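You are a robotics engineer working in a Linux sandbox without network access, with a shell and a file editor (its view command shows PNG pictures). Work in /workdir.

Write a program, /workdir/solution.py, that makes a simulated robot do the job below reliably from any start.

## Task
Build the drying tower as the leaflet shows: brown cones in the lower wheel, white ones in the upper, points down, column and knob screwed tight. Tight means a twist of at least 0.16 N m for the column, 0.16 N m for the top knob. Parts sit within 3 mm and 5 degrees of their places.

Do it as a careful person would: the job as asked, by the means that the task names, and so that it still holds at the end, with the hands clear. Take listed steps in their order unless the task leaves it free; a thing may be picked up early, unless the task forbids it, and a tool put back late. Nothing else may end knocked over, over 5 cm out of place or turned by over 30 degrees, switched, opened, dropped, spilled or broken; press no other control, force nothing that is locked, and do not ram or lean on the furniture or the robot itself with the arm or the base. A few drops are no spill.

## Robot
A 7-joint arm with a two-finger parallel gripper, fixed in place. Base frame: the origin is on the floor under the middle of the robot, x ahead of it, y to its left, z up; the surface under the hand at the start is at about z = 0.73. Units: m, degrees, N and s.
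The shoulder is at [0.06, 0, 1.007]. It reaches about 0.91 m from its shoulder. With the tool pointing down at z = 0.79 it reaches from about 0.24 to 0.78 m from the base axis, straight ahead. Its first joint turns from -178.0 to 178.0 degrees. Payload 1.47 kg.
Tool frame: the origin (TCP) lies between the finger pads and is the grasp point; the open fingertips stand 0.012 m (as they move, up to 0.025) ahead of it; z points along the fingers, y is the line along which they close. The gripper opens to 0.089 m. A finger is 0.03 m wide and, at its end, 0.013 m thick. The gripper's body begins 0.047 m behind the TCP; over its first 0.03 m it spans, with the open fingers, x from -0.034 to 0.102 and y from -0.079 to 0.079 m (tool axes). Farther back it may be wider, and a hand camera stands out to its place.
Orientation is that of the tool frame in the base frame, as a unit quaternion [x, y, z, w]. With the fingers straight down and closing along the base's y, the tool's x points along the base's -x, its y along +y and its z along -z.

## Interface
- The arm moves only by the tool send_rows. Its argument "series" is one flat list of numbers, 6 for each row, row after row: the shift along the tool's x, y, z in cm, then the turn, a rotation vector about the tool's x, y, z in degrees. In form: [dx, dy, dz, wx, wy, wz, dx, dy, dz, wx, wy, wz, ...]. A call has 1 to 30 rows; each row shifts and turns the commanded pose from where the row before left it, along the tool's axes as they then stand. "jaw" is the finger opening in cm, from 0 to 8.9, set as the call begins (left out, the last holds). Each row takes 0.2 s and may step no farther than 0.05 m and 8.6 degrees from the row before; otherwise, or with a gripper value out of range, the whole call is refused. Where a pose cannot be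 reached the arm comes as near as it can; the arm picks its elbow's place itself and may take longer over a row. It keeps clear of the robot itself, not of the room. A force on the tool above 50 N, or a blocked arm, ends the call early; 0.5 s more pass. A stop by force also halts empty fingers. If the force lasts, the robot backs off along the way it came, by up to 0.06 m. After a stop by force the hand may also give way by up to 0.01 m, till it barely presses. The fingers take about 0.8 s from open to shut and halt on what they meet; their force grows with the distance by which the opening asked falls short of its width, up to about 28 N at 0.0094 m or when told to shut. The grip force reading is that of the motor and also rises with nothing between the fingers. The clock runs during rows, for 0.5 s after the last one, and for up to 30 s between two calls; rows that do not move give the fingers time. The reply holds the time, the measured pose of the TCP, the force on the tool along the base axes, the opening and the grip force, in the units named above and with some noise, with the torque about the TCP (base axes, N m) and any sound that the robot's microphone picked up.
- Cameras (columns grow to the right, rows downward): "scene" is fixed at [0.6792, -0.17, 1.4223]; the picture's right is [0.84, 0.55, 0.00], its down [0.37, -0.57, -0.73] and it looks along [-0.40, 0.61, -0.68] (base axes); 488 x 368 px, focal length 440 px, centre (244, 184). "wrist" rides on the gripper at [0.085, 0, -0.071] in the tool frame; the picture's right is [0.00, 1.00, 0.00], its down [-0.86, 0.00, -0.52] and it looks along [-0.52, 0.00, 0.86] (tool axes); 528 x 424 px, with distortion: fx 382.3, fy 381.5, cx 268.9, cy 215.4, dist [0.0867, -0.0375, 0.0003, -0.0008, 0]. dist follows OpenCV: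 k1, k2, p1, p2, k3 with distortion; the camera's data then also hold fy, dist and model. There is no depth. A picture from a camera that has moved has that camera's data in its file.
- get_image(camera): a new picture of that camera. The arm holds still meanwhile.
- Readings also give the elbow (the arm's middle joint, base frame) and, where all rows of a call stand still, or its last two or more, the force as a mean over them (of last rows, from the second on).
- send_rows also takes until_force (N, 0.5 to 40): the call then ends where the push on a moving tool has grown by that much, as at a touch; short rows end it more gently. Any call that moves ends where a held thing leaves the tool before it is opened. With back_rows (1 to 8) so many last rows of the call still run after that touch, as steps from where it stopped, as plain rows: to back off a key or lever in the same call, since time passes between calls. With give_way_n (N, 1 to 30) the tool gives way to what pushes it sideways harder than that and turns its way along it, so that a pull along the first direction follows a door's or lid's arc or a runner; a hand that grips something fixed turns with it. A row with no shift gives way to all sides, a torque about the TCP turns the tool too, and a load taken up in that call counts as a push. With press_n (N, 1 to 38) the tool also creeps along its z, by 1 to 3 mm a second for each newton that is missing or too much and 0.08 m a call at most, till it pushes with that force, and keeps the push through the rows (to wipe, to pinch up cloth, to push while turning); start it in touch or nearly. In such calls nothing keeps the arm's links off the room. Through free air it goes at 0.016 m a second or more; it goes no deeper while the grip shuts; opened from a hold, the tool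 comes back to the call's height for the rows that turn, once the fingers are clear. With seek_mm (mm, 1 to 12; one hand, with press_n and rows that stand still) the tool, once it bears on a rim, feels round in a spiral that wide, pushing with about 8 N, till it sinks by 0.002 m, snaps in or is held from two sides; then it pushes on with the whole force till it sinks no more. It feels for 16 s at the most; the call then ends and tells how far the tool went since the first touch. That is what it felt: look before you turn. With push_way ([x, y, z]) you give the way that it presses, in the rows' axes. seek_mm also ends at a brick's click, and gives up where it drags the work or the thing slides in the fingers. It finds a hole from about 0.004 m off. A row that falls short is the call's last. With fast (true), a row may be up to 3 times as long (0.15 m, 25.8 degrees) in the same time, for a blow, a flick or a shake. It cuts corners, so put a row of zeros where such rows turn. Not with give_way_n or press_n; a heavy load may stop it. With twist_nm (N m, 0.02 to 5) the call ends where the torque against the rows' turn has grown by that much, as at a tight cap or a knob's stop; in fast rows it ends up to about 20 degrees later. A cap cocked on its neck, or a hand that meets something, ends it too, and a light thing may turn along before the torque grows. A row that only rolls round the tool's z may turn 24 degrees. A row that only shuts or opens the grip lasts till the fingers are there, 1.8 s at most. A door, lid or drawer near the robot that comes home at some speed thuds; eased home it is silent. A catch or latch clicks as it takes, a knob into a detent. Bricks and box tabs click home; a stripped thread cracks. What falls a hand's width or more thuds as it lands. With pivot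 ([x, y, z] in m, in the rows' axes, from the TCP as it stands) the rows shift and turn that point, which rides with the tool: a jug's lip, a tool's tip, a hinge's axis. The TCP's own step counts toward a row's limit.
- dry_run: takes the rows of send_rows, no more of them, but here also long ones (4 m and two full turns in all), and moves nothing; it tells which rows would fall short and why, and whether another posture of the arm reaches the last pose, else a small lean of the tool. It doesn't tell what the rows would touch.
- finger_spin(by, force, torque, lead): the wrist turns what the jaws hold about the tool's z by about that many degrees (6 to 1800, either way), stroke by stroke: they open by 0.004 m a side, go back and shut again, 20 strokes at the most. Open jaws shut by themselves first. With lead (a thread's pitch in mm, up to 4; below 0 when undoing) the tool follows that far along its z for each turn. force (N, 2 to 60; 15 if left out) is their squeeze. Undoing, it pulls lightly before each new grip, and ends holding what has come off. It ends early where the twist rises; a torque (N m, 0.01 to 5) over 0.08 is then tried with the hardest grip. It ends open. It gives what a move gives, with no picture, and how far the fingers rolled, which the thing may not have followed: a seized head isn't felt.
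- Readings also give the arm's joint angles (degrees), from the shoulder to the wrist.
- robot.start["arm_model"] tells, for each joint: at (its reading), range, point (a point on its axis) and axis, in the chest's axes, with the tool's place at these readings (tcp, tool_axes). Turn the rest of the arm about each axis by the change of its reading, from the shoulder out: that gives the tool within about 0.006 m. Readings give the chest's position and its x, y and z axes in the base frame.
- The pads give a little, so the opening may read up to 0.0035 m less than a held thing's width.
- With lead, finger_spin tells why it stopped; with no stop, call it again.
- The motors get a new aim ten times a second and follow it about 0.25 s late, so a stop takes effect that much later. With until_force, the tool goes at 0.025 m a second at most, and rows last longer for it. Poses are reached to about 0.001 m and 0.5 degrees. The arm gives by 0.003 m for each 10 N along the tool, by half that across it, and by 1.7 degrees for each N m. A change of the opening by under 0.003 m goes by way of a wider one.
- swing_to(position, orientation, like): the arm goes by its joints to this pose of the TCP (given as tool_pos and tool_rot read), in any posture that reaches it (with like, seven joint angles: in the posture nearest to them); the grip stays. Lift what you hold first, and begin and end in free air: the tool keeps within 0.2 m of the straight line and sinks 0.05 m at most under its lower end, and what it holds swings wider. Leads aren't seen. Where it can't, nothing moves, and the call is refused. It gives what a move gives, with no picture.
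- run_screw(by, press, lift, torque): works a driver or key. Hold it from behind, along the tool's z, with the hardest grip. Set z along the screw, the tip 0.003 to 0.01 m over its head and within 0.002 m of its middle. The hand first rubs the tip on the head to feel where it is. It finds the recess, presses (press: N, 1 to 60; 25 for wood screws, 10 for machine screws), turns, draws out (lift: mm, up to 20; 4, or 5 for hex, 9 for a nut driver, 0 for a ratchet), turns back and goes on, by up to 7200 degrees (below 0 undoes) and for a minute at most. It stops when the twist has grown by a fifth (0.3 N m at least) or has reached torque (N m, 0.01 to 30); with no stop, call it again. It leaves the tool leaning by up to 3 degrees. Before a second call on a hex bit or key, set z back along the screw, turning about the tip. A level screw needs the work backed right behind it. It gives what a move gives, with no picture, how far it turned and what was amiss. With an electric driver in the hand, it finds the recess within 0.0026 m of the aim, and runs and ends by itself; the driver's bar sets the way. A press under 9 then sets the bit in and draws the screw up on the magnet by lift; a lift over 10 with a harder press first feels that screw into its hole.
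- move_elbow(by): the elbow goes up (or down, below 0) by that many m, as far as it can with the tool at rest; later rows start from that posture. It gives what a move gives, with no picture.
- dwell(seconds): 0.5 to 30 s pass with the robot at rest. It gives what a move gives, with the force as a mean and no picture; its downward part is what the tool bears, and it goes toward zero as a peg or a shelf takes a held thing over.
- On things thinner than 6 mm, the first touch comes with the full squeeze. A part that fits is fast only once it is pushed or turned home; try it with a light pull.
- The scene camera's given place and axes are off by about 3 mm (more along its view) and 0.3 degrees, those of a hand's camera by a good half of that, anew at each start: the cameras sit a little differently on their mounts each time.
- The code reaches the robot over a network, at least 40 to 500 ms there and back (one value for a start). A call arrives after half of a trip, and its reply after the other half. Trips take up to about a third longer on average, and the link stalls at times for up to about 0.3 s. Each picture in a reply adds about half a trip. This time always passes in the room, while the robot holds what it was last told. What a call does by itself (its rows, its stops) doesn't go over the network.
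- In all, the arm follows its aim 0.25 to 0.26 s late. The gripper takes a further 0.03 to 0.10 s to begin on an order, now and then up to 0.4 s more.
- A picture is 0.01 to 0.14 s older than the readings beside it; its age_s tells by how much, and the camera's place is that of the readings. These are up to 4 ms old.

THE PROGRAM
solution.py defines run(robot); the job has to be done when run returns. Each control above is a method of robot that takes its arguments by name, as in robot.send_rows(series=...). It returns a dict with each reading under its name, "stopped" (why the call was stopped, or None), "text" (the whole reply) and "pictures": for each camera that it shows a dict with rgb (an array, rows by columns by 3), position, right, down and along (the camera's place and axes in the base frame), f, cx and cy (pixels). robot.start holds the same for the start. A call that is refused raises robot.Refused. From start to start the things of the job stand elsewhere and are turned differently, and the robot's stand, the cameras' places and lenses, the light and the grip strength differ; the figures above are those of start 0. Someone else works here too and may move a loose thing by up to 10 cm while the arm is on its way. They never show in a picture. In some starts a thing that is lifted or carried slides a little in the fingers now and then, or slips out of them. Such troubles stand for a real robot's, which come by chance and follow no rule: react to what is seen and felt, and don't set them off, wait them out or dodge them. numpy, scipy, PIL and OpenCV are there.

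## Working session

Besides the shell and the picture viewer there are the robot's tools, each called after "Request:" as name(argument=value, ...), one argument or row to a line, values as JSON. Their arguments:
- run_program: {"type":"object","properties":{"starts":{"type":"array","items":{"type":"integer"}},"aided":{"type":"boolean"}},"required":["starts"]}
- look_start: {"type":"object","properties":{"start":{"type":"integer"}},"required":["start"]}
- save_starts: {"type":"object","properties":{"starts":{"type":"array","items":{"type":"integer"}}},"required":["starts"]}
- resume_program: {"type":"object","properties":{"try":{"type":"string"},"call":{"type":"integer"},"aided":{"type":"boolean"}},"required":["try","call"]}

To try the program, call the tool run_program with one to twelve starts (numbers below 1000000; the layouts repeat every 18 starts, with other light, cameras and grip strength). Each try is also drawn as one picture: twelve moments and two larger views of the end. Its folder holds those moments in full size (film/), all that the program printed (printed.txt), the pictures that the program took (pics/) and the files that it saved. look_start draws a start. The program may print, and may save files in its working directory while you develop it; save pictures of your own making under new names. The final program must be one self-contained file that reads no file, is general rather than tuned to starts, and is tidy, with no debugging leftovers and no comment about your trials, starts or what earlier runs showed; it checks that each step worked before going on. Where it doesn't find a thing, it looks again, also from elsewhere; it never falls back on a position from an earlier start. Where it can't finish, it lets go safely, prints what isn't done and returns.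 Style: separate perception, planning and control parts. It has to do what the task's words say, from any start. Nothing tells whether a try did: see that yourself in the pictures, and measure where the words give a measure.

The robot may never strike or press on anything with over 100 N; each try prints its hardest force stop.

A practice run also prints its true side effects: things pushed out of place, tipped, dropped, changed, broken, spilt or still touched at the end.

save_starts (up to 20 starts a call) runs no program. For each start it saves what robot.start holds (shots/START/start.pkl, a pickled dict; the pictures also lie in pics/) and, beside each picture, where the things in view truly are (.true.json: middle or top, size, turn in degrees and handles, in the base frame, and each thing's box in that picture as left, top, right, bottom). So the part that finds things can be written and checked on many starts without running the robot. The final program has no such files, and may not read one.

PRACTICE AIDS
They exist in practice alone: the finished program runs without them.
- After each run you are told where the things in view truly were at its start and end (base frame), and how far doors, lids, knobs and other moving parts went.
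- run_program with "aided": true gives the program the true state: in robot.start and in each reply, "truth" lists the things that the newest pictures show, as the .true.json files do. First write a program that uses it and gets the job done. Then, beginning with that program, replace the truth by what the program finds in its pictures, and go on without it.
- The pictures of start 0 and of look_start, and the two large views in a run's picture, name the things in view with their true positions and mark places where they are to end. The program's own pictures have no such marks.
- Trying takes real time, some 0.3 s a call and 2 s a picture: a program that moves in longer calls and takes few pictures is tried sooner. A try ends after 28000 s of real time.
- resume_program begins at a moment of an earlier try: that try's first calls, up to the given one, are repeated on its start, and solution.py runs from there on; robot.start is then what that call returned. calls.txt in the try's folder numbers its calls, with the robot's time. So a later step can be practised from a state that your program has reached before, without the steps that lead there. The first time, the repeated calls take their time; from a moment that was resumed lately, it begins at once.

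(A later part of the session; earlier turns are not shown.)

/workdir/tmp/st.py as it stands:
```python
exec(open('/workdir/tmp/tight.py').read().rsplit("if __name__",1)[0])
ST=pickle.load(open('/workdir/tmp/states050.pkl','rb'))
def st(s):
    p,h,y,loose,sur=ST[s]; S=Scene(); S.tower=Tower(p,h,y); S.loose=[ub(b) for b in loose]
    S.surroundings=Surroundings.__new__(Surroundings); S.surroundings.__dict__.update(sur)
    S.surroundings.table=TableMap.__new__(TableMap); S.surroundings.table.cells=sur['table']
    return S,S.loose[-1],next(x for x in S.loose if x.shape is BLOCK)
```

```bash
cd /workdir && cat dev/tights.py; cat dev/debug.py | head -80; cat dev/short.sh; cat build.sh
```

```text
SEED = 1
def sabotage(B):
    import random
    rng = random.Random(int(abs(B.middle) * 1000) + int(SPY.start['pictures']['wrist']['rgb'].sum()) % 1000 + SEED)
    when = {rng.choice([2, 4, 6]), 8, rng.choice([9, 11, 13])} | ({1} if rng.random() < .5 else set())
    mount, push = Builder.mount, Builder.push
    def push2(s, p):
        log(f'  PUSH {brief(p.body)} {brief(p.aim)} turn={wrap(p.aim.side - bearing(p.shift)):.0f} way-axis={wrap(bearing(p.shift) - bearing(p.body.pose.axis)):.0f} L={np.linalg.norm(p.shift):.2f}')
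        n = len(s.failed)
        try: return push(s, p)
        finally: log('  PUSHED', 'stopped' if len(s.failed) > n else 'free')
    Builder.push = push2
    def mount2(s, step):
        if s.scene.tower.done not in when: return mount(s, step)
        when.remove(s.scene.tower.done); sh = step.shape
        P = s.planner; block = next(b for b in s.scene.loose if b.shape is BLOCK)
        for _ in range(300):
            foot = rng.random() < .55; a = rng.random() * 360
            if foot: n = heading(a); wall = s.scene.tower.position + .07 * n; off = .085
            else:
                k = rng.choice([0, 1, 1, 2, 3, 3]); n = heading(block.pose.yaw + 90 * k); t = np.cross(UP, n)
                wall = block.position + n * BLOCK.half[k % 2] + t * rng.uniform(-.6, .6) * BLOCK.half[1 - k % 2]; off = .05
            t = np.cross(UP, n) * rng.choice([-1, 1]); spot = wall + off * n
            lean = 0 if sh is KNOB else 30
            base = spot - t * (0 if sh is KNOB else sh.height / 2)
            if s.scene.surroundings.room_at(spot) < .07 or not .36 < reach_of(spot) < .7 or min(b.distance(spot + .008 * UP) for b in s.scene.bodies) < .045: continue
            pose = Body.along(sh, np.zeros(3), np.cos(np.radians(lean)) * UP + np.sin(np.radians(lean)) * t).pose
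            seat = Seat(Pose(at_height(base, TABLE + .003 + (.007 if sh is COLUMN else 0)), pose.rotation))
            _, aim, _ = P.best_placing(s.held, [seat], s.arm.aim.roll)
            if aim: break
        else:
            return mount(s, step)
        s.travel(aim.raised(.015)); s.arm.move(aim); s.release(); s.arm.call('dwell', s.arm.commanded, seconds=1.5)
        log(f'  DROP {sh.name} for {"foot" if foot else "block"} a={wrap(bearing(n) - azimuth(wall)):.0f}')
        if s.look_for(Body.along(sh, spot + .01 * UP, t if lean else UP)):
            body = s.scene.loose[-1]; rest = s.planner.without(body); tgt = s.scene.tower.bodies[0] if foot else block
            way = unit(at_height(tgt.position - body.middle, 0)) if foot else -n
            skin = body.pose.apply(sh.skin)
            L = next((l for l in np.arange(0, .15, .001) if tgt.distance(skin + l * way).min() < .002), None)
            if L is not None:
                rel = skin - body.middle; rear = (rel[np.abs(rel @ np.cross(UP, way)) < .017] @ way).min()
                place = at_height(body.middle + (rear - .022) * way, TABLE + .006); best = None
                for extra in (.011, .007, .003, -.004):
                    shift = way * (L + extra)
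                    for pitch, turn in itertools.product((0, 15, -15, 30, -30, 45, -45, 60), (90, -90, 0, 180, 60, -60, 120, -120)):
                        am = Aim.facing(bearing(way) + turn, pitch, pad_point(pitch, .004, .006), place)
                        if am.reachable and am.shifted(shift).reachable and s.planner.crowding(am, .006) < 9 and rest.crowding(am.shifted(shift), .006) < 3 and s.planner.passage(am, -.09 * am.pose.axis, .006) < 9:
                            best = Push(body, am, shift); break
                    if best: break
                if best:
                    push(s, best); body = s.scene.loose[-1]
                    log(f'  LANDED {brief(body)} gap {tgt.distance(body.pose.apply(sh.skin)).min() * 1e3:.1f}')
                    return
        raise Setback('deliberate drop')
    Builder.mount = mount2


# ---- development harness ----
import pickle, time, traceback, sys
np.set_printoptions(precision=1, suppress=True, linewidth=200)
LOGF = open('dev.log', 'w')
def log(*a):
    print(*a, file=LOGF); LOGF.flush()
def pk(p): return None if p is None else (p.position.tolist(), p.rotation.as_quat().tolist())
def bk(b): return None if b is None else (b.shape.name, pk(b.pose))
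class Spy:
    def __init__(s, robot):
        s.r = robot; s.start = robot.start; s.Refused = robot.Refused; s.truth = robot.start.get('truth'); s.n = 0; s.t = 0; s.last = robot.start
    def __getattr__(s, name):
        def f(**k):
            s.n += 1
            r = getattr(s.r, name)(**k)
            if r.get('truth'): s.truth = r['truth']
            if name == 'send_rows' and abs(r['joint angles'][2]) > 45: log(f'    #{s.n} ELBOW J={np.round(r["joint angles"]).astype(int).tolist()} z={r["elbow"][2]} tool z={r["tool_pos"][2]}')
            if 'time_s' in r: s.t = r['time_s']; s.last = r
            if name not in ('get_image', 'dry_run', 'move_elbow') and ((r.get('stopped') and 'changed by as much' not in r['stopped']) or 'heard' in r['text'] or 'out of reach' in r['text'] or name == 'finger_spin' or 'press_n' in k):
                extra = [l for l in r['text'].split('\n')[11:] if not l.startswith(('joints allow', 'chest'))]
                log(f'    #{s.n} {name} p={r["tool_pos"]} F={r["force"]} o={r["opening"]} J={np.round(r["joint angles"]).astype(int).tolist()}', str(extra)[:(150 if 'seek_mm' not in k else 190)])
            return r
        return f
NAMES = {'foot': 'tower foot', 'wheel': 'cone wheel', 'knob': 'top knob'}
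def truth_err(body):
    if body is None: return ''
    T = [t for t in (SPY.truth or []) if t['name'] == NAMES.get(body.shape.name, body.shape.name)]
    if not T: return ''
    c = body.point(body.shape.height / 2); t = min(T, key=lambda t: np.linalg.norm(np.array(t['centre']) - c))
    s = f"err {(c - t['centre']) * 1e3} lean {body.pose.lean:.1f}/{t['tilt']}"
    if body.shape is WHEEL: s += f" yaw {wrap(body.pose.yaw - t['yaw'], 72):.1f}"
    return s
def wrap_fn(name, after):
    f = globals()[name]
    def g(*a, **k):
        r = f(*a, **k); after(r, *a); return r
    globals()[name] = g
def where(p): return f'({reach_of(p):.2f}@{azimuth(p):.0f} z{(p[2] - TABLE) * 1e3:.0f})'
def brief(x):
    if isinstance(x, Flip): return f'{brief(x.body)} by {type(x.up).__name__} {brief(x.up.aim)} bank {x.up.aim.bank:.0f} down {brief(x.down.aim)} bank {x.down.bank}'
    if isinstance(x, Grasp): x = x.aim
    if isinstance(x, Aim): return f'r={reach_of(x.position):.3f} roll={x.roll:.0f} pitch={x.pitch:.0f}'
    if isinstance(x, Body): return f'{x.shape.name}{where(x.middle)} lean {x.pose.lean:.0f}'
    if isinstance(x, Step): return x.shape.name
    if isinstance(x, Turned): return x.name
    if isinstance(x, np.ndarray): return where(x)
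    if isinstance(x, (tuple, list)) and x and isinstance(x[0], Seat): return f'{len(x)} seats lean {x[0].pose.lean:.0f}'
    return ''
LOOKS = []
def run(robot):
    global SPY
    SPY = Spy(robot); B = Builder(SPY); quiet = [0]
    look = Arm.look
    def look2(s):
        v = look(s)
        T = B.scene.tower
        LOOKS.append(dict(n=SPY.n, tag=[f.name for f in traceback.extract_stack()[:-1] if f.name in Builder.__dict__][-3:], tool=pk(s.tool), opening=s.opening, mount=s.mount.tolist(), truth=SPY.truth,
                          held=bk(B.held), loose=[bk(b) for b in B.scene.loose], tower=T and (T.position.tolist(), T.holes, T.yaws), tint=B.scene.tint))
        pickle.dump(LOOKS, open('looks.pkl', 'wb'))
        return v
    Arm.look = look2
    def traced(name):
        f = getattr(Builder, name)
        def g(s, *a, **k):
            log(f'#{SPY.n} t={SPY.t} cpu={time.process_time():.0f} {name} {" ".join(map(brief, a))} J={np.round(s.arm.joints).astype(int).tolist()}')
            return f(s, *a, **k)
        setattr(Builder, name, g)
    for n in ('survey', 'calibrate', 'take', 'mount', 'set_down', 'lay_down', 'push', 'screw', 'look_for', 'check_cones', 'flip', 'recover', 'withdraw'): traced(n)
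    sv = Scene.survey
    def sv2(s, views, untouched):
        quiet[0] += 1; r = sv(s, views, untouched); quiet[0] -= 1
        log('  surveyed', r, len(views), ' '.join(f'{b.shape.name[:5]}{where(b.position)}' + (f'lean{b.pose.lean:.0f}' if b.pose.lean > 1 else '') for b in s.loose + s.bodies[:1] if b.shape not in CONES or b.pose.lean > 1), 'missing', [m.name for m in s.missing]); return r
    Scene.survey = sv2
    wrap_fn('locate', lambda r, views, body, *a: quiet[0] or log(f'  locate {body.shape.name} share {r[1]:.2f} moved {(r[0].position - body.position) * 1e3} {wrap(r[0].pose.yaw - body.pose.yaw, 72):.1f}', truth_err(r[0])))
    wrap_fn('held_pose', lambda r, view, held, *a: log(f'  held {held.shape.name} at {r.position * 1e3} ' + ('same' if np.allclose(r.position, held.position) else f'MOVED {(r.position - held.position) * 1e3} turn {(r.pose.rotation * held.pose.rotation.inv()).as_rotvec(degrees=True)}') + f' o={SPY.last["opening"]}', truth_err(Body(held.shape, view.tool * r.pose))))
    wrap_fn('seated_pose', lambda r, views, body, *a: log(f'  seated {body.shape.name} share {r[1]:.2f} dz {(r[0].position - body.position)[2] * 1e3:.1f} lean {r[0].pose.lean:.1f}', truth_err(body)))
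    wrap_fn('follow_tower', lambda r, views, t, *a: quiet[0] or log(f'  tower share {r[1]:.2f} moved {(r[0].position - t.position) * 1e3} {np.subtract(r[0].yaws, t.yaws)}', truth_err(r[0].disc)))
    wrap_fn('find_fallen', lambda r, *a: log(f'  fallen {brief(r[0])} share {r[1]:.2f}', truth_err(r[0])))
#!/bin/bash
# events of a run: setbacks with a little context
for d in /workdir/runs/$1*; do echo "== $(basename $d)"; grep -E "SETBACK|fallen|hints|NOT IN|set_down|lay_down|MOVED|high=(1[2-9]|[2-9][0-9])|END|Traceback|DROP|out of reach|LANDED|PUSH|lean [1-9][0-9]+ r=" $d/dev.log | sed -E "s/ J=[^]]*]$//; s/ t=[0-9.]+ cpu=[0-9]+//" | cut -c1-230; done
#!/bin/bash
cd /workdir; cat src/p[1-9]*.py "$@" > solution.py; python -c "import ast;ast.parse(open('/workdir/solution.py').read())"
```

```bash
cd /workdir && ./build.sh dev/debug.py dev/tights.py
```

```text
(no output)
```

Request:
run_program(
  starts=[151,153,154,155],
  aided=true,
)

```text
start 151: the program ran to its end; ended at 2526 s after 877 calls; force stops 0; side effects: none; picture: runs/051_start151/film.png
truly, at the start (base frame, m): tower foot middle [0.203, 0.311, 0.765], turned -74.0 degrees; cone wheel middle [0.079, 0.577, 0.75], turned -126.0 degrees; cone wheel middle [0.186, 0.679, 0.75], turned -133.0 degrees; brown cone middle [0.349, 0.417, 0.78], turned -22.0 degrees; brown cone middle [0.384, 0.403, 0.78], turned -22.0 degrees; brown cone middle [0.419, 0.389, 0.78], turned -22.0 degrees; brown cone middle [0.455, 0.375, 0.78], turned -22.0 degrees; brown cone middle [0.49, 0.361, 0.78], turned -22.0 degrees; white cone middle [0.365, 0.459, 0.78], turned -22.0 degrees; white cone middle [0.4, 0.445, 0.78], turned -22.0 degrees; white cone middle [0.436, 0.431, 0.78],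 turned -22.0 degrees; white cone middle [0.471, 0.417, 0.78], turned -22.0 degrees; white cone middle [0.506, 0.403, 0.78], turned -22.0 degrees; top knob middle [0.115, 0.43, 0.741], turned 38.0 degrees; carrying block middle [0.427, 0.41, 0.745], turned -22.0 degrees; leaflet middle [0.467, 0.725, 0.863], turned -38.0 degrees
truly, at the end (base frame, m): tower foot middle [0.203, 0.311, 0.765], turned -74.0 degrees; cone wheel middle [0.203, 0.311, 0.872], turned -151.0 degrees; cone wheel middle [0.203, 0.311, 0.77], turned -150.0 degrees; brown cone middle [0.25, 0.305, 0.795], turned -54.0 degrees; brown cone middle [0.213, 0.266, 0.795], turned 17.0 degrees; white cone middle [0.162, 0.288, 0.897], turned 105.0 degrees; white cone middle [0.248, 0.305, 0.897], turned 7.0 degrees; white cone middle [0.17, 0.342, 0.897], turned -15.0 degrees; white cone middle [0.212, 0.266, 0.897], turned 16.0 degrees; white cone middle [0.223, 0.353, 0.897], turned 64.0 degrees; top knob middle [0.203, 0.311, 0.904], turned -2.0 degrees; carrying block middle [0.428, 0.407, 0.745], turned -18.0 degrees
RESULT built

start 153: the program ran to its end; ended at 1756 s after 610 calls; force stops 0; side effects: none; picture: runs/051_start153/film.png
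truly, at the start (base frame, m): tower foot middle [0.401, 0.19, 0.765], turned -89.0 degrees; cone wheel middle [0.324, 0.361, 0.75], turned -67.0 degrees; cone wheel middle [0.485, 0.422, 0.75], turned 179.0 degrees; brown cone middle [0.497, 0.008, 0.78], turned -98.0 degrees; brown cone middle [0.491, -0.03, 0.78], turned -98.0 degrees; brown cone middle [0.486, -0.068, 0.78], turned -98.0 degrees; brown cone middle [0.48, -0.105, 0.78], turned -98.0 degrees; brown cone middle [0.475, -0.143, 0.78], turned -98.0 degrees; white cone middle [0.541, 0.001, 0.78], turned -98.0 degrees; white cone middle [0.536, -0.037, 0.78], turned -98.0 degrees; white cone middle [0.53, -0.074, 0.78], turned -98.0 degrees; white cone middle [0.525, -0.112, 0.78], turned -98.0 degrees; white cone middle [0.519, -0.149, 0.78], turned -98.0 degrees; column middle [0.345, 0.54, 0.786], turned -128.0 degrees; top knob middle [0.497, 0.082, 0.741], turned 119.0 degrees; carrying block middle [0.508, -0.071, 0.745], turned -98.0 degrees
truly, at the end (base frame, m): tower foot middle [0.401, 0.189, 0.765], turned -89.0 degrees; cone wheel middle [0.402, 0.19, 0.872], turned -120.0 degrees; cone wheel middle [0.401, 0.189, 0.77], turned 167.0 degrees; brown cone middle [0.377, 0.149, 0.795], turned -54.0 degrees; brown cone middle [0.357, 0.199, 0.795], turned -125.0 degrees; brown cone middle [0.397, 0.235, 0.795], turned 15.0 degrees; white cone middle [0.379, 0.149, 0.897], turned -74.0 degrees; white cone middle [0.433, 0.156, 0.897], turned -64.0 degrees; white cone middle [0.356, 0.198, 0.897], turned -45.0 degrees; white cone middle [0.396, 0.235, 0.897], turned 15.0 degrees; white cone middle [0.443, 0.209, 0.897], turned -48.0 degrees; column middle [0.401, 0.189, 0.847], turned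 -160.0 degrees; top knob middle [0.401, 0.189, 0.904], turned 47.0 degrees; carrying block middle [0.506, -0.069, 0.745], turned -98.0 degrees; leaflet middle [0.745, 0.164, 0.863], turned -75.0 degrees
RESULT built

start 154: the program ran to its end; ended at 1810 s after 593 calls; force stops 0; side effects: none; picture: runs/051_start154/film.png
truly, at the start (base frame, m): tower foot middle [0.568, 0.272, 0.765], turned 14.0 degrees; cone wheel middle [0.356, 0.276, 0.75], turned -43.0 degrees; cone wheel middle [0.592, 0.455, 0.75], turned -82.0 degrees; brown cone middle [0.473, -0.071, 0.78], turned -94.0 degrees; brown cone middle [0.471, -0.109, 0.78], turned -94.0 degrees; brown cone middle [0.468, -0.147, 0.78], turned -94.0 degrees; brown cone middle [0.466, -0.184, 0.78], turned -94.0 degrees; brown cone middle [0.463, -0.222, 0.78], turned -94.0 degrees; white cone middle [0.518, -0.074, 0.78], turned -94.0 degrees; white cone middle [0.515, -0.111, 0.78], turned -94.0 degrees; white cone middle [0.513, -0.149, 0.78], turned -94.0 degrees; white cone middle [0.511, -0.187, 0.78], turned -94.0 degrees; white cone middle [0.508, -0.225, 0.78], turned -94.0 degrees; column middle [0.356, 0.525, 0.786], turned -73.0 degrees; top knob middle [0.522, 0.007, 0.741], turned -62.0 degrees
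truly, at the end (base frame, m): tower foot middle [0.568, 0.271, 0.765], turned 14.0 degrees; cone wheel middle [0.568, 0.272, 0.872], turned -43.0 degrees; cone wheel middle [0.568, 0.272, 0.77], turned -115.0 degrees; brown cone middle [0.549, 0.231, 0.795], turned 61.0 degrees; brown cone middle [0.602, 0.24, 0.795], turned -138.0 degrees; brown cone middle [0.523, 0.277, 0.795], turned -69.0 degrees; white cone middle [0.516, -0.071, 0.78], turned -93.0 degrees; white cone middle [0.514, -0.109, 0.78], turned -93.0 degrees; white cone middle [0.512, -0.147, 0.78], turned -93.0 degrees; white cone middle [0.509, -0.185, 0.78], turned -93.0 degrees; white cone middle [0.507, -0.223, 0.78], turned -93.0 degrees; top knob middle [0.493, -0.26, 0.741], turned 162.0 degrees
RESULT the knob cannot be gripped where it is

start 155: the program ran to its end; ended at 1060 s after 374 calls; force stops 0; side effects: none; picture: runs/051_start155/film.png
truly, at the start (base frame, m): tower foot middle [0.343, 0.388, 0.765], turned -118.0 degrees; cone wheel middle [0.189, 0.553, 0.75], turned 135.0 degrees; cone wheel middle [0.21, 0.794, 0.75], turned -71.0 degrees; brown cone middle [0.538, 0.347, 0.78], turned -58.0 degrees; brown cone middle [0.558, 0.315, 0.78], turned -58.0 degrees; brown cone middle [0.578, 0.283, 0.78], turned -58.0 degrees; brown cone middle [0.598, 0.251, 0.78], turned -58.0 degrees; brown cone middle [0.618, 0.218, 0.78], turned -58.0 degrees; white cone middle [0.576, 0.371, 0.78], turned -58.0 degrees; white cone middle [0.597, 0.339, 0.78], turned -58.0 degrees; white cone middle [0.617, 0.307, 0.78], turned -58.0 degrees; white cone middle [0.637, 0.274, 0.78], turned -58.0 degrees; white cone middle [0.657, 0.242, 0.78], turned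 -58.0 degrees; column middle [0.246, 0.624, 0.786], turned -58.0 degrees; top knob middle [0.401, 0.626, 0.741], turned 44.0 degrees
truly, at the end (base frame, m): tower foot middle [0.343, 0.388, 0.765], turned -118.0 degrees; cone wheel middle [0.343, 0.388, 0.77], turned 124.0 degrees; cone wheel middle [0.274, 0.817, 0.75], turned -73.0 degrees; brown cone middle [0.341, 0.342, 0.795], turned -29.0 degrees; brown cone middle [0.317, 0.427, 0.795], turned 103.0 degrees; brown cone middle [0.386, 0.372, 0.795], turned -84.0 degrees; brown cone middle [0.298, 0.375, 0.795], turned -54.0 degrees; brown cone middle [0.371, 0.425, 0.795], turned -26.0 degrees; white cone middle [0.577, 0.371, 0.78], turned -58.0 degrees; white cone middle [0.597, 0.339, 0.78], turned -58.0 degrees; white cone middle [0.617, 0.307, 0.78], turned -58.0 degrees; white cone middle [0.637, 0.274, 0.78], turned -58.0 degrees; white cone middle [0.657, 0.242, 0.78], turned -58.0 degrees; column middle [0.343, 0.388, 0.847], turned -77.0 degrees; top knob middle [0.401, 0.626, 0.741], turned 44.0 degrees
RESULT the wheel cannot be gripped where it is
```

```bash
cd /workdir; cp dev/candidate_048.py solution.py; dev/short.sh 051 | grep -v hints | grep -E "==|DROP|LANDED|PUSH|SETBACK|END" | cut -c1-150
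```

```text
== 051_start151
  DROP column for block a=-159
  LANDED column(0.49@46 z13) lean 90 gap 0.6
  PUSH column(0.49@46 z13) lean 90 r=0.512 roll=-148 pitch=0 turn=90 way-axis=-178 L=0.07
  PUSHED free
  PUSH column(0.47@54 z12) lean 91 r=0.473 roll=157 pitch=0 turn=-90 way-axis=-27 L=0.07
  PUSHED free
  DROP brown cone for foot a=-53
  LANDED brown cone(0.43@49 z5) lean 88 gap 65.6
  DROP knob for block a=100
  LANDED knob(0.55@60 z11) lean 0 gap -0.7
#536 !!! SETBACK the knob cannot be gripped where it is
  DROP white cone for block a=-154
  LANDED white cone(0.52@42 z5) lean 88 gap -0.2
  PUSH white cone(0.52@42 z5) lean 88 r=0.476 roll=-67 pitch=0 turn=0 way-axis=177 L=0.07
  PUSHED free
#764 !!! SETBACK the arm fell short of its aim
#795 !!! SETBACK the white cone cannot be put down
END #877 t=2526.1 done=14 cpu=922
== 051_start153
  DROP brown cone for block a=-78
  LANDED brown cone(0.49@-21 z5) lean 89 gap 0.3
  PUSH brown cone(0.49@-21 z5) lean 89 r=0.550 roll=-60 pitch=0 turn=90 way-axis=-160 L=0.07
  PUSHED free
  DROP knob for block a=-77
  LANDED knob(0.48@-23 z11) lean 0 gap -0.3
#314 !!! SETBACK the knob cannot be gripped where it is
  DROP white cone for block a=-2
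  LANDED white cone(0.51@-7 z5) lean 89 gap -1.2
  PUSH white cone(0.51@-7 z5) lean 89 r=0.525 roll=4 pitch=0 turn=-90 way-axis=177 L=0.04
  PUSHED free
  PUSH white cone(0.51@-3 z7) lean 91 r=0.523 roll=4 pitch=0 turn=-90 way-axis=-178 L=0.04
  PUSHED free
END #610 t=1756.3 done=14 cpu=2002
== 051_start154
  DROP column for block a=-159
  LANDED column(0.41@-24 z14) lean 89 gap -0.8
  PUSH column(0.41@-24 z14) lean 89 r=0.424 roll=-145 pitch=0 turn=90 way-axis=4 L=0.07
  PUSHED free
  PUSH column(0.39@-15 z14) lean 89 r=0.389 roll=-158 pitch=0 turn=90 way-axis=2 L=0.07
  PUSHED free
  PUSH column(0.38@-5 z14) lean 89 r=0.404 roll=104 pitch=0 turn=-120 way-axis=142 L=0.07
  PUSHED free
  DROP brown cone for block a=12
  LANDED brown cone(0.50@-15 z5) lean 88 gap -1.5
  PUSH brown cone(0.50@-15 z5) lean 88 r=0.535 roll=21 pitch=0 turn=-90 way-axis=-178 L=0.04
  PUSHED free
  PUSH brown cone(0.50@-11 z5) lean 88 r=0.526 roll=12 pitch=0 turn=-90 way-axis=176 L=0.04
  PUSHED free
  DROP knob for block a=-64
  LANDED knob(0.51@-31 z11) lean 0 gap -1.9
#565 !!! SETBACK the knob cannot be gripped where it is
#575 !!! SETBACK the knob cannot be gripped where it is
#584 !!! SETBACK the knob cannot be gripped where it is
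#593 !!! SETBACK the knob cannot be gripped where it is
END #593 t=1809.5 done=8 cpu=1315
== 051_start155
#48 !!! SETBACK the wheel is not where it was
  DROP brown cone for foot a=36
  LANDED brown cone(0.54@59 z5) lean 88 gap -0.4
  PUSH brown cone(0.54@59 z5) lean 88 r=0.508 roll=45 pitch=0 turn=90 way-axis=-169 L=0.07
  PUSHED free
#311 !!! SETBACK the part slipped in the fingers
#352 !!! SETBACK the wheel cannot be gripped where it is
#360 !!! SETBACK the wheel cannot be gripped where it is
#367 !!! SETBACK the wheel cannot be gripped where it is
#374 !!! SETBACK the wheel cannot be gripped where it is
END #374 t=1059.3 done=7 cpu=294
```

View /workdir/runs/051_start155/film.png

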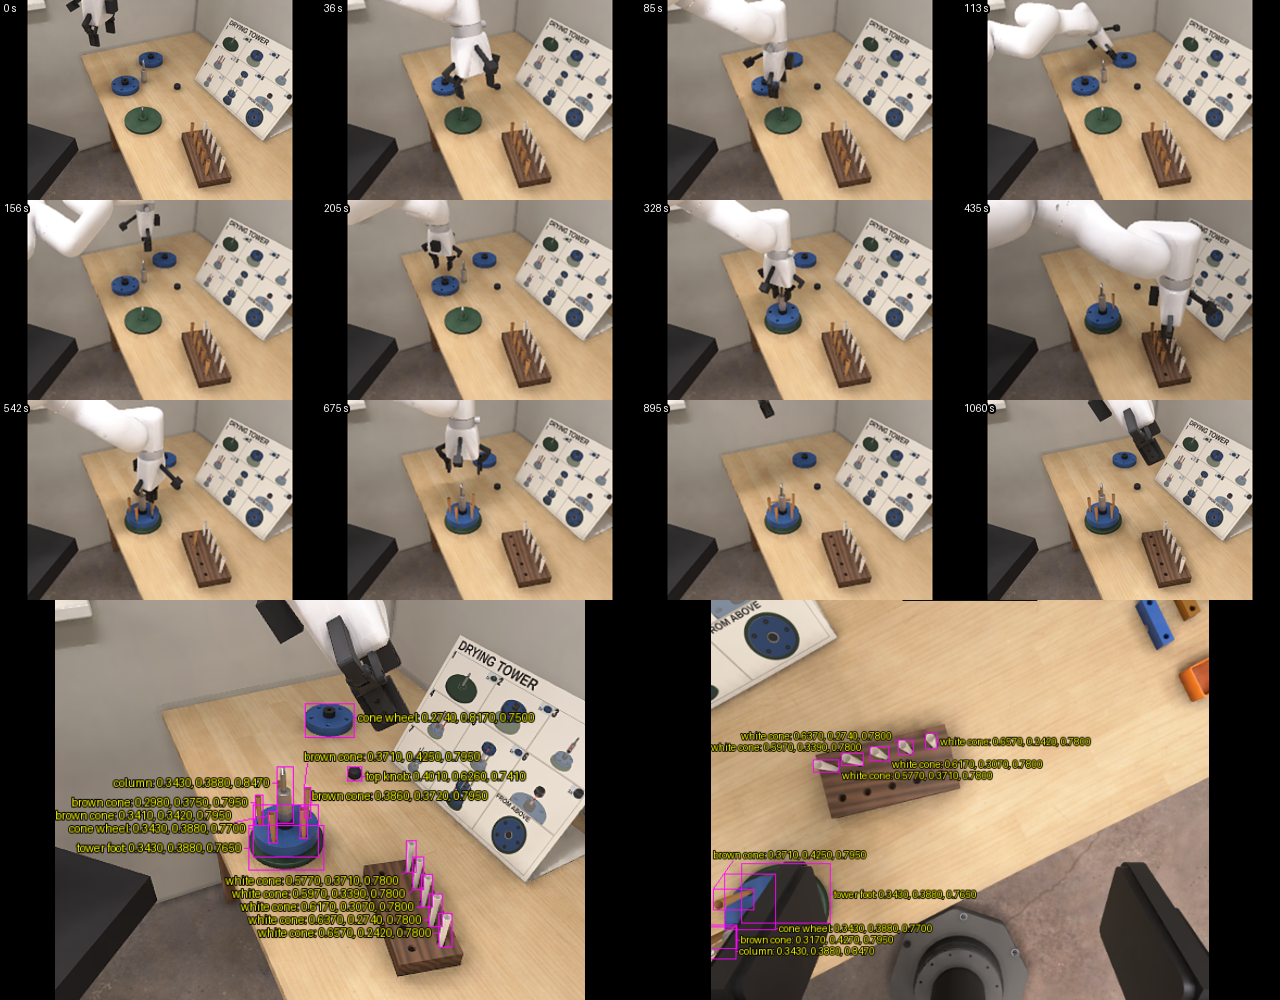

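```bash
cd /workdir && sed -n 1,200p src/p1_kit.py
```

```text
"""Builds the cone drying tower.

The file has five parts: the shapes of the kit and the hand, perception (pictures to poses),
planning (poses to grasps and ways), control (the robot's calls) and the job itself.
Lengths are in metres, angles in degrees, poses in the robot's base frame.
"""
import collections
import contextlib
import functools
import itertools
from dataclasses import dataclass, field, replace

import cv2
import numpy as np
from scipy.ndimage import gaussian_filter, maximum_filter
from scipy.optimize import least_squares, minimize
from scipy.spatial.distance import cdist
from scipy.spatial.transform import Rotation

# ======================================================================================
# Shapes of the kit and of the hand
# ======================================================================================

TABLE = 0.73
UP = np.array([0.0, 0.0, 1.0])
SHOULDER = np.array([0.06, 0.0])


def unit(vector):
    return vector / np.maximum(np.linalg.norm(vector, axis=-1, keepdims=True), 1e-12)


def heading(angle):
    """The level unit vector at this angle from the base's x."""
    return np.array([np.cos(np.radians(angle)), np.sin(np.radians(angle)), 0.0])


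def bearing(vector):
    return float(np.degrees(np.arctan2(vector[1], vector[0])))


def azimuth(point):
    return bearing(point[:2] - SHOULDER)


def reach_of(point):
    return level_distance(point, SHOULDER)


def wrap(angle, period=360.0):
    return (angle + period / 2) % period - period / 2


def about_z(angle):
    return Rotation.from_euler("z", angle, degrees=True)


def at_height(point, z):
    return np.array([point[0], point[1], z])


def level_distance(a, b):
    return float(np.hypot(a[0] - b[0], a[1] - b[1]))


def circle(radius, height, count):
    angles = np.linspace(0, 2 * np.pi, count, endpoint=False)
    return np.c_[radius * np.cos(angles), radius * np.sin(angles), np.full(count, height)]


@dataclass(frozen=True)
class Pose:
    position: np.ndarray
    rotation: Rotation = field(default_factory=Rotation.identity)

    def __mul__(self, other):
        return Pose(self.apply(other.position), self.rotation * other.rotation)

    def apply(self, points):
        return self.rotation.apply(points) + self.position

    def inverse(self):
        back = self.rotation.inv()
        return Pose(-back.apply(self.position), back)

    def shifted(self, offset):
        return Pose(self.position + offset, self.rotation)

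    @property
    def axis(self):
        return self.rotation.apply(UP)

    @property
    def yaw(self):
        return bearing(self.rotation.apply([1.0, 0.0, 0.0]))

    @property
    def lean(self):
        return float(np.degrees(np.arccos(np.clip(self.axis[2], -1, 1))))


class Turned:
    """A turned part: (height, radius) pairs from its underside up, the rims of its holes, a bore right through."""

    def __init__(self, name, profile, rims=(), bore=0.0):
        self.name, self.bore = name, bore
        self.profile = np.array(profile)
        self.rims = [(0.0, 0.0, h, r) for h, r in profile] + list(rims)
        self.height, self.radius = self.profile.max(axis=0)
        corners = np.vstack([self.profile, [self.height, 0.0]])
        rings = np.vstack([np.linspace(a, b, int(np.linalg.norm(b - a) / 0.007) + 2)
                           for a, b in zip(corners, corners[1:])])
        self.skin = np.vstack([circle(r, h, max(int(r * 900), 6)) for h, r in rings])

    def distance(self, points):
        """Distance of points in the part's frame from its surface, below zero inside."""
        h, r = points[..., 2], np.hypot(points[..., 0], points[..., 1])
        nearest = np.full(h.shape, np.inf)
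        for (h0, r0), (h1, r1) in zip(self.profile, self.profile[1:]):
            if h1 > h0:
                sideways = r - np.interp(h, [h0, h1], [r0, r1])
                nearest = np.minimum(nearest, box_distance([sideways, np.maximum(h0 - h, h - h1)]))
        return np.maximum(nearest, self.bore - r) if self.bore else nearest

    def edges(self, eye):
        """Points and tangents of the rims and of the flanks' outlines as seen from the eye."""
        points, tangents = [], []
        for x, y, h, r in self.rims:
            count = int(np.clip(r * 2500, 24, 90))
            points.append(circle(r, h, count) + [x, y, 0.0])
            tangents.append(np.cross(UP, circle(1.0, 0.0, count)))
        for (h0, r0), (h1, r1) in zip(self.profile, self.profile[1:]):
            if h1 - h0 < 0.008:
                continue
            slope = (r1 - r0) / (h1 - h0)
            cosine = (r0 + slope * (eye[2] - h0)) / max(np.hypot(eye[0], eye[1]), 1e-6)
            if abs(cosine) >= 1:
                continue
            h = np.arange(h0 + 0.002, h1 - 0.001, 0.002)
            for side in (-1, 1):
                out = heading(bearing(eye) + side * np.degrees(np.arccos(cosine)))
                points.append(np.outer(r0 + slope * (h - h0), out) + np.outer(h, UP))
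                tangents.append(np.tile(UP + slope * out, (len(h), 1)))
        return np.vstack(points), np.vstack(tangents)


class Slab:
    """A box that stands on its underside."""

    def __init__(self, name, length, width, height):
        self.name = name
        self.half = np.array([length, width, height]) / 2
        self.height, self.radius = height, float(np.hypot(length, width)) / 2
        grid = np.array(list(itertools.product(*(np.linspace(-half, half, int(half / 0.003)) for half in self.half))))
        self.skin = grid[np.isclose(np.abs(grid), self.half).any(axis=1)] + height / 2 * UP

    def distance(self, points):
        excess = np.abs(points - self.half[2] * UP) - self.half
        return box_distance([excess[..., 0], excess[..., 1], excess[..., 2]])

    def edges(self, eye):
        corners = np.array([(-1, -1, 2), (1, -1, 2), (1, 1, 2), (-1, 1, 2)]) * self.half
        points, tangents = [], []
        for a, b in zip(corners, np.roll(corners, -1, axis=0)):
            for drop in (0.0, self.height):
                points.append(np.linspace(a, b, 26)[1:-1] - drop * UP)
                tangents.append(np.tile(unit(b - a), (24, 1)))
        return np.vstack(points), np.vstack(tangents)


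def box_distance(excess):
    """Signed distance from a box, given by how far a point lies beyond it along each axis."""
    excess = np.array(excess)
    return np.sqrt((np.maximum(excess, 0) ** 2).sum(axis=0)) + np.minimum(excess.max(axis=0), 0)


@dataclass(eq=False)
class Body:
    shape: object
    pose: Pose

    @property
    def position(self):
        return self.pose.position

    def point(self, height):
        return self.pose.apply(height * UP)

    @property
    def middle(self):
        return self.point(self.shape.height / 2)

    @staticmethod
    def along(shape, middle, axis):
        """The body that has its middle at this place and its axis this way."""
        lean = np.degrees(np.arccos(np.clip(axis[2], -1, 1)))
        turn = Rotation.from_euler("ZY", [bearing(axis), lean], degrees=True)
        return Body(shape, Pose(middle - shape.height / 2 * axis, turn))

    def flipped(self):
```

```bash
cd /workdir && grep -nE "take|SETBACK|surveyed|locate wheel|held wheel" runs/051_start155/dev.log | cut -c1-220 | head -60; cat tmp/why3.py; cat tmp/why5.py; sed -n 80,140p dev/debug.py
```

```text
3:  surveyed True 3 carry(0.61@29 z0) wheel(0.81@79 z0) wheel(0.57@77 z0) knob(0.71@62 z0) colum(0.65@74 z0) foot(0.48@54 z0) missing []
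7:  surveyed True 3 carry(0.61@29 z-0) wheel(0.81@79 z0) wheel(0.57@77 z0) knob(0.71@61 z0) colum(0.65@73 z0) foot(0.48@54 z0) missing []
8:#34 t=71.2 cpu=23 take wheel(0.81@79 z20) lean 0 r=0.805 roll=-30 pitch=30 J=[7, 9, 50, 124, -8, 51, -128]
9:  locate wheel share 0.87 moved [ 0.5 -0.7  0. ] -0.2 err [-1.2 -0.1  0. ] lean 0.0/0 yaw -0.4
10:  locate wheel share 0.07 moved [-4.   1.5  0. ] -17.6 err [-69.2 -21.6   0. ] lean 0.0/0 yaw -16.0
11:#48 !!! SETBACK the wheel is not where it was
14:  surveyed True 3 carry(0.61@29 z0) wheel(0.57@77 z0) knob(0.71@61 z0) colum(0.65@73 z0) foot(0.48@54 z0) missing ['wheel']
18:#75 t=181.2 cpu=49 take wheel(0.57@77 z20) lean 0 r=0.567 roll=15 pitch=0 J=[75, 54, -6, 48, 5, 78, 130]
19:  locate wheel share 0.89 moved [ 0.1 -1.   0. ] -1.5 err [-1.5 -1.2  0. ] lean 0.0/0 yaw 0.1
20:  locate wheel share 0.64 moved [ 0.1 -0.6  0. ] 0.2 err [-1.4 -1.8  0. ] lean 0.0/0 yaw 0.2
22:  held wheel at [ 0.3  0.  51.2] same o=0.0318 err [-0.4 -1.2  0.8] lean 0.1/0 yaw -0.2
27:#94 t=230.6 cpu=56 take column(0.65@73 z56) lean 0 r=0.651 roll=0 pitch=0 J=[37, 11, 18, 124, -5, 45, -26]
40:#120 t=379.4 cpu=65 take brown cone(0.60@21 z50) lean 0 r=0.598 roll=0 pitch=0 J=[28, 4, 26, 118, -2, 58, 2]
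49:#140 t=422.2 cpu=73 take brown cone(0.59@25 z50) lean 0 r=0.592 roll=-15 pitch=0 J=[31, 17, 25, 111, -8, 54, 6]
58:#161 t=467.4 cpu=82 take brown cone(0.59@36 z50) lean 0 r=0.590 roll=15 pitch=0 J=[32, 1, 26, 130, 0, 50, 40]
67:#181 t=510.5 cpu=90 take brown cone(0.59@29 z50) lean 0 r=0.589 roll=-15 pitch=0 J=[23, 1, 27, 129, -1, 50, -30]
76:#199 t=551.5 cpu=97 take brown cone(0.59@32 z50) lean 0 r=0.588 roll=-30 pitch=0 J=[33, 10, 16, 118, -4, 52, 63]
91:#264 t=757.7 cpu=197 take brown cone(0.58@55 z5) lean 88 r=0.594 roll=-46 pitch=0 J=[85, 18, -40, 101, 13, 65, 121]
99:#297 t=835.0 cpu=214 take brown cone(0.58@81 z5) lean 88 r=0.575 roll=96 pitch=-10 J=[63, 22, 22, 103, -10, 57, -126]
103:#311 !!! SETBACK the part slipped in the fingers
106:  surveyed True 3 carry(0.61@29 z0) knob(0.71@61 z0) wheel(0.84@75 z0) foot(0.48@54 z0) missing ['brown cone']
110:#330 t=948.7 cpu=260 take brown cone(0.54@65 z5) lean 88 r=0.564 roll=-29 pitch=-10 J=[75, 5, -17, 114, 2, 61, 128]
119:#352 !!! SETBACK the wheel cannot be gripped where it is
122:  surveyed True 3 carry(0.61@29 z-0) knob(0.71@61 z0) wheel(0.84@75 z0) foot(0.48@54 z0) missing []
123:#360 !!! SETBACK the wheel cannot be gripped where it is
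126:  surveyed True 3 carry(0.61@29 z0) knob(0.71@61 z0) wheel(0.84@75 z0) foot(0.48@54 z0) missing []
127:#367 !!! SETBACK the wheel cannot be gripped where it is
130:  surveyed True 3 carry(0.61@29 z0) knob(0.71@61 z0) wheel(0.84@75 z0) foot(0.48@54 z0) missing []
131:#374 !!! SETBACK the wheel cannot be gripped where it is
exec(open("/workdir/tmp/why.py").read().rsplit("if __name__",1)[0])
out={}
for s,sh in ((150,WHITE),(151,KNOB),(152,BROWN),(153,BROWN),(154,COLUMN)):
    S,b,V,t=state(f'050_start{s}',sh)
    sur=S.surroundings; sur.table.views=sur.table.materials=None; sur.table.pixels={}
    out[s]=(S.tower.position,S.tower.holes,S.tower.yaws,[(x.shape.name,(x.position,x.pose.rotation.as_quat())) for x in S.loose],dict(sur.__dict__,table=sur.table.cells))
pickle.dump(out,open('/workdir/tmp/states050.pkl','wb'))
exec(open('/workdir/tmp/st.py').read())
for s in map(int,sys.argv[1:]):
    S,b,blk=st(s); P=Planner(S.bodies,S.surroundings); loc=blk.pose.inverse()
    print(s,'ends',loc.apply(b.point(0))*1e3,loc.apply(b.point(b.shape.height))*1e3,'lines',len(list(P.push_lines(b))),flush=True)
    t0=time.time(); p=P.best_push(b,0.)
    print('   ',p and f'way={wrap(bearing(p.shift)-blk.pose.yaw):.0f} L={np.linalg.norm(p.shift):.2f} turn={wrap(p.aim.side-bearing(p.shift)):.0f} pitch={p.aim.pitch} roll={p.aim.roll:.0f} tip={loc.apply(p.aim.pose.apply([0,0,.025]))*1e3} gap={P.without(b).gaps(P.without(b).solid,p.aim,.006).min()*1e3:.1f}',f'{time.time()-t0:.0f}s',flush=True)
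    wrap_fn('find_fallen', lambda r, *a: log(f'  fallen {brief(r[0])} share {r[1]:.2f}', truth_err(r[0])))
    wrap_fn('hints', lambda r, *a: log(f'  hints cpu={time.process_time():.0f}', ' '.join(map(brief, r))))
    wrap_fn('in_place', lambda r, *a: r or log('  NOT IN PLACE'))
    low = Builder.lower
    def low2(s, *a, **k):
        r = low(s, *a, **k); log(f'  lowered high={r * 1e3:.1f} {brief(s.arm.aim)} off {(s.arm.tool.position - s.arm.commanded.position) * 1e3}'); return r
    Builder.lower = low2
    init = Setback.__init__
    def init2(s, *a): log(f'#{SPY.n} !!! SETBACK', *a); init(s, *a)
    Setback.__init__ = init2
    if 'sabotage' in globals(): sabotage(B)
    try:
        r = B.build(); B.withdraw(); print('RESULT', r or 'built')
    except Exception:
        log(traceback.format_exc()); print('CRASH', traceback.format_exc()[-300:])
    log(f'END #{SPY.n} t={SPY.t} done={B.scene.tower and B.scene.tower.done} cpu={time.process_time():.0f}')
```

```bash
cd /workdir && sed -n 200,346p src/p1_kit.py; cat src/p5_arm.py
```

```text
    def flipped(self):
        return Body.along(self.shape, self.middle, -self.pose.axis)

    def spun(self, angle):
        return Body(self.shape, self.pose * Pose(np.zeros(3), about_z(angle)))

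    def distance(self, points):
        local = (points - self.position) @ self.pose.rotation.as_matrix()
        return self.shape.distance(local)


class Group:
    """The shape of several bodies that move as one, in the frame of the first."""

    def __init__(self, bodies):
        self.members = [Body(body.shape, bodies[0].pose.inverse() * body.pose) for body in bodies]
        self.name, self.radius = bodies[0].shape.name, bodies[0].shape.radius
        self.height = max(member.point(member.shape.height)[2] for member in self.members)

    def distance(self, points):
        return np.min([member.distance(points) for member in self.members], axis=0)

    def edges(self, eye):
        found = [(member.pose, *member.shape.edges(member.pose.inverse().apply(eye))) for member in self.members]
        return (np.vstack([pose.apply(points) for pose, points, _ in found]),
                np.vstack([pose.rotation.apply(tangents) for pose, _, tangents in found]))


HOLE_CIRCLE, HOLE_STEP, DISC = 0.046, 72.0, 0.024
WHEEL_HOLES = [HOLE_CIRCLE * heading(k * HOLE_STEP) + DISC * UP for k in range(5)]
FOOT = Turned("foot", [(0, .07), (.01, .07), (.01, .016), (.02, .016), (.02, .005), (.059, .005),
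                       (.059, .004), (.0705, .004)])
WHEEL = Turned("wheel", [(0, .06), (DISC, .06), (DISC, .016), (.04, .016)],
               [(0, 0, 0, .0054), (0, 0, .04, .0054)] + [(*hole, .006) for hole in WHEEL_HOLES], bore=.0054)
COLUMN = Turned("column", [(0, .013), (.02, .013), (.02, .012), (.0625, .012), (.0625, .005),
                           (.1015, .005), (.1015, .004), (.1125, .004)])
KNOB = Turned("knob", [(0, .0108), (.005, .0108), (.005, .0146), (.0177, .0146), (.0222, .0127)], [(0, 0, 0, .004)])
BROWN = Turned("brown cone", [(0, .003), (.084, .006)])
WHITE = Turned("white cone", [(0, .003), (.084, .006)])
CONES = (BROWN, WHITE)
BLOCK = Slab("carrying block", 0.198, 0.098, 0.03)
BLOCK_SLOTS = [np.array([0.038 * i, side * 0.0225, 0.008]) for side in (-1, 1) for i in range(-2, 3)]


@dataclass(frozen=True)
class Step:
    """A part as the leaflet mounts it, with its final height over the table.

    It meets its stud or hole by `entry` above that height, and slides down to `rest` above it or lower.
    """

    shape: Turned
    height: float
    entry: float
    rest: float = 0.007
    torque: float = 0.0


STEPS = [Step(WHEEL, 0.020, 0.0505),
         Step(COLUMN, 0.060, 0.0105, rest=0.0065, torque=0.28),
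         *[Step(BROWN, 0.023, 0.021, rest=0.0126)] * 5,
         Step(WHEEL, 0.122, 0.0505),
         Step(KNOB, 0.162, 0.0105, rest=0.009, torque=0.23),
         *[Step(WHITE, 0.125, 0.021, rest=0.0126)] * 5]
WHEEL_STEPS = [number for number, step in enumerate(STEPS) if step.shape is WHEEL]


@dataclass(frozen=True)
class Tower:
    """The tower so far: where it stands, the hole that each mounted part took, how its wheels are turned."""

    position: np.ndarray
    holes: tuple = ()
    yaws: tuple = (0.0, 0.0)

    @property
    def done(self):
        return len(self.holes)

    @property
    def level(self):
        """Which wheel is the uppermost so far."""
        return int(self.done > WHEEL_STEPS[1])

    def bodies(self):
        return [Body(FOOT, Pose(self.position)),
                *(Body(STEPS[number].shape, self.place(number, hole)) for number, hole in enumerate(self.holes))]

    @property
    def disc(self):
        """The uppermost wheel, or the foot while there is none."""
        return [body for body in self.bodies if body.shape in (FOOT, WHEEL)][-1]

    @property
    def top(self):
        """That disc and all that was mounted after it."""
        return self.bodies[self.bodies.index(self.disc):]

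    @property
    def cones(self):
        """The cones in the uppermost wheel."""
        return [body for body in self.top if body.shape in CONES]

    def place(self, number, hole=None):
        turn = about_z(self.yaws[number >= WHEEL_STEPS[1]])
        aside = 0.0 if hole is None else turn.apply(at_height(WHEEL_HOLES[hole], 0.0))
        return Pose(self.position + STEPS[number].height * UP + aside, turn)

    def open_holes(self):
        """The holes that the next part may take; None stands for the tower's axis."""
        if STEPS[self.done].shape not in CONES:
            return [None]
        return [hole for hole in range(5) if hole not in self.holes[WHEEL_STEPS[self.level]:]]

    def without(self, *cones):
        """The tower after these cones have left its uppermost wheel."""
        return replace(self, holes=tuple(hole for hole, body in zip(self.holes, self.bodies[1:]) if body not in cones))

    def turned(self, level, yaw):
        return replace(self, yaws=(*self.yaws[:level], yaw, *self.yaws[level + 1:]))


def fingertip(opening):
    """How far the fingertips stand ahead of the TCP."""
    return -0.030 + float(np.sqrt(0.055 ** 2 - (opening / 2 - 0.009) ** 2))


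def finger_boxes(opening):
    """The fingers as boxes in the tool frame, each as its ranges in x, y and z."""
    tip, inner = fingertip(opening), opening / 2
    steps = [(0.015, 0.008, 0.0, 0.02), (0.015, 0.013, 0.018, 0.05), (0.017, 0.024, 0.04, 0.075)]
    return [((-half, half), (side * inner, side * (inner + thick)), (tip - far, tip - near))
            for side in (-1, 1) for half, thick, near, far in steps]


def hand_boxes(opening):
    """The fingers, their links, the gripper's body, the box on its back, the camera and the wrist."""
    links = opening / 2 + 0.035
    return finger_boxes(opening) + [((-0.018, 0.018), (-links, -opening / 2), (-0.047, -0.03)),
                                    ((-0.018, 0.018), (opening / 2, links), (-0.047, -0.03)),
                                    ((-0.012, 0.012), (-0.082, 0.082), (-0.1, -0.045)),
                                    ((-0.034, 0.034), (-0.053, 0.053), (-0.1, -0.047)),
                                    ((-0.059, -0.03), (-0.018, 0.018), (-0.125, -0.078)),
                                    ((0.068, 0.107), (-0.016, 0.016), (-0.105, -0.062)),
                                    ((0.03, 0.085), (-0.008, 0.008), (-0.135, -0.085)),
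                                    ((-0.042, 0.042), (-0.056, 0.056), (-0.3, -0.1))]


# ======================================================================================
# Control
# ======================================================================================

class Setback(Exception):
    """A step did not work out, but the job may go on after a new look at the table."""


class Refusal(Setback):
    """The robot would not make a call; nothing has moved."""


class Arm:
    """The robot's calls. Rows are relative, so the commanded pose is tracked here."""

    def __init__(self, robot):
        self.robot = robot
        self.mount = np.zeros(6)
        self.read(robot.start)
        self.commanded, self.exact = self.tool, False
        self.jaw, self.width = self.opening, None   # the opening asked for, and the width of a firm hold

    def read(self, reply):
        self.tool = Pose(np.array(reply["tool_pos"]), Rotation.from_quat(reply["tool_rot"]))
        self.opening, self.joints = reply["opening"], reply["joint angles"]
        self.stopped = reply.get("stopped") or ""

    def call(self, control, ends_at=None, **arguments):
        """Makes a call that should leave the commanded pose at `ends_at`. Tells whether it ran to its end."""
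        try:
            self.read(getattr(self.robot, control)(**arguments))
        except self.robot.Refused as refusal:
            raise Refusal(f"the robot refused a call: {refusal}") from refusal
        if self.stopped or ends_at is None:
            self.commanded, self.exact = self.tool, False
        else:
            self.commanded = ends_at
        if self.width and (self.opening < 0.87 * self.width or "left the tool" in self.stopped):
            self.width = None
            raise Setback("the part slipped in the fingers")
        return not self.stopped

    @property
    def aim(self):
        """The commanded pose, its roll counted the way that the wrist is wound."""
        aim, wound = Aim.of(self.commanded), self.joints[4] + self.joints[6]
        return replace(aim, roll=wrap(aim.roll + wound) - wound)

    @property
    def contorted(self):
        """Whether the upper arm, the forearm or the wrist has turned over."""
        return abs(self.joints[2]) > 85 or abs(self.joints[4]) > 130 or self.joints[5] < 0

    def send(self, poses, **options):
        """Sends the tool through the poses, a row for each. Tells whether it got to the end."""
        for first in range(0, len(poses), 30):
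            way = [self.commanded, *poses[first:first + 30]]
            rows = [a.inverse() * b for a, b in zip(way, way[1:])]
            series = [float(x) for row in rows for x in (*row.position * 100, *row.rotation.as_rotvec(degrees=True))]
            if not self.call("send_rows", way[-1], series=series, **options):
                return False
        return True

    def move(self, *aims, **options):
        """Moves through free air by way of the aims, easing into the last one. If it falls short, it goes back."""
        way = [self.aim]
        for aim in aims:
            way += way[-1].line_to(aim, 0.036, 8.0)
        way[-1:] = [way[-2].toward(way[-1], share) for share in (0.6, 0.85, 0.96, 1.0)]
        if not self.send([aim.pose for aim in way[1:]], **options):
            raise Setback(f"a move was stopped: {self.stopped}")
        if np.linalg.norm(self.tool.position - self.commanded.position) > 0.006:
            self.send([aim.pose for aim in way[-2::-1]])
            self.commanded, self.exact = self.tool, False
            raise Setback("the arm fell short of its aim")

    def feel(self, offset, force, gentle=0.006):
        """Shifts the tool slowly, and slower still over the last stretch. Tells whether a touch stopped it."""
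        start, length, way = self.commanded, np.linalg.norm(offset), unit(offset)
        brisk = max(length - gentle, 0.0)
        marks = [*np.linspace(0, brisk, int(np.ceil(brisk / 0.005)) + 1)[1:],
                 *np.linspace(brisk, length, int(np.ceil((length - brisk) / 0.0015)) + 1)[1:]]
        if self.send([start.shifted(way * mark) for mark in marks], until_force=force):
            return False
        self.commanded = start.shifted(way * ((self.tool.position - start.position) @ way))
        return True

    def seek(self, width):
        """Pushes down lightly and feels round for a hole or a stud. Tells whether it was found."""
        down = self.commanded.rotation.inv().apply(-UP).tolist()
        self.call("send_rows", series=[0.0] * 48, press_n=6, push_way=down, seek_mm=width * 1000)
        return "it sank" in self.stopped

    def spin(self, angle, torque):
        """Turns what the fingers hold along the kit's thread. Tells whether it came tight, and whether it is gone."""
        self.width = None
        self.call("finger_spin", by=angle, force=15, torque=torque, lead=float(np.sign(angle)) * 1.25)
        return "torque" in self.stopped, "nothing" in self.stopped

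    def swing(self, aim, like=None):
        """Goes by the joints to the aim, by default in the plain posture; the commanded pose is then exact."""
        pose, like = aim.pose, like or aim.posture.joints
        if not self.call("swing_to", pose, position=pose.position.tolist(),
                         orientation=pose.rotation.as_quat().tolist(), like=like):
            raise Setback(f"a swing was stopped: {self.stopped}")
        self.exact = True

    def settle(self):
        """Brings a drifted elbow up, and makes the commanded pose exact after a call that left it in doubt."""
        aim = self.aim
        if abs(self.joints[2]) > 20:
            self.call("move_elbow", by=0.3)
        if not self.exact:
            self.swing(aim, self.joints)

    def grip(self, opening):
        self.jaw, self.width = opening, None
        self.send([self.commanded], jaw=opening * 100)

    def holds_something(self):
        """Shuts the fingers a little more, and tells whether they meet anything."""
        if self.jaw and not self.width:
            self.grip(max(self.jaw - 0.0035, 0.0))
        return self.opening > self.jaw + 0.002

    def look(self):
        picture = self.robot.get_image(camera="wrist")["pictures"]["wrist"]
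        return View(picture, self.mount, self.tool, self.opening)
```

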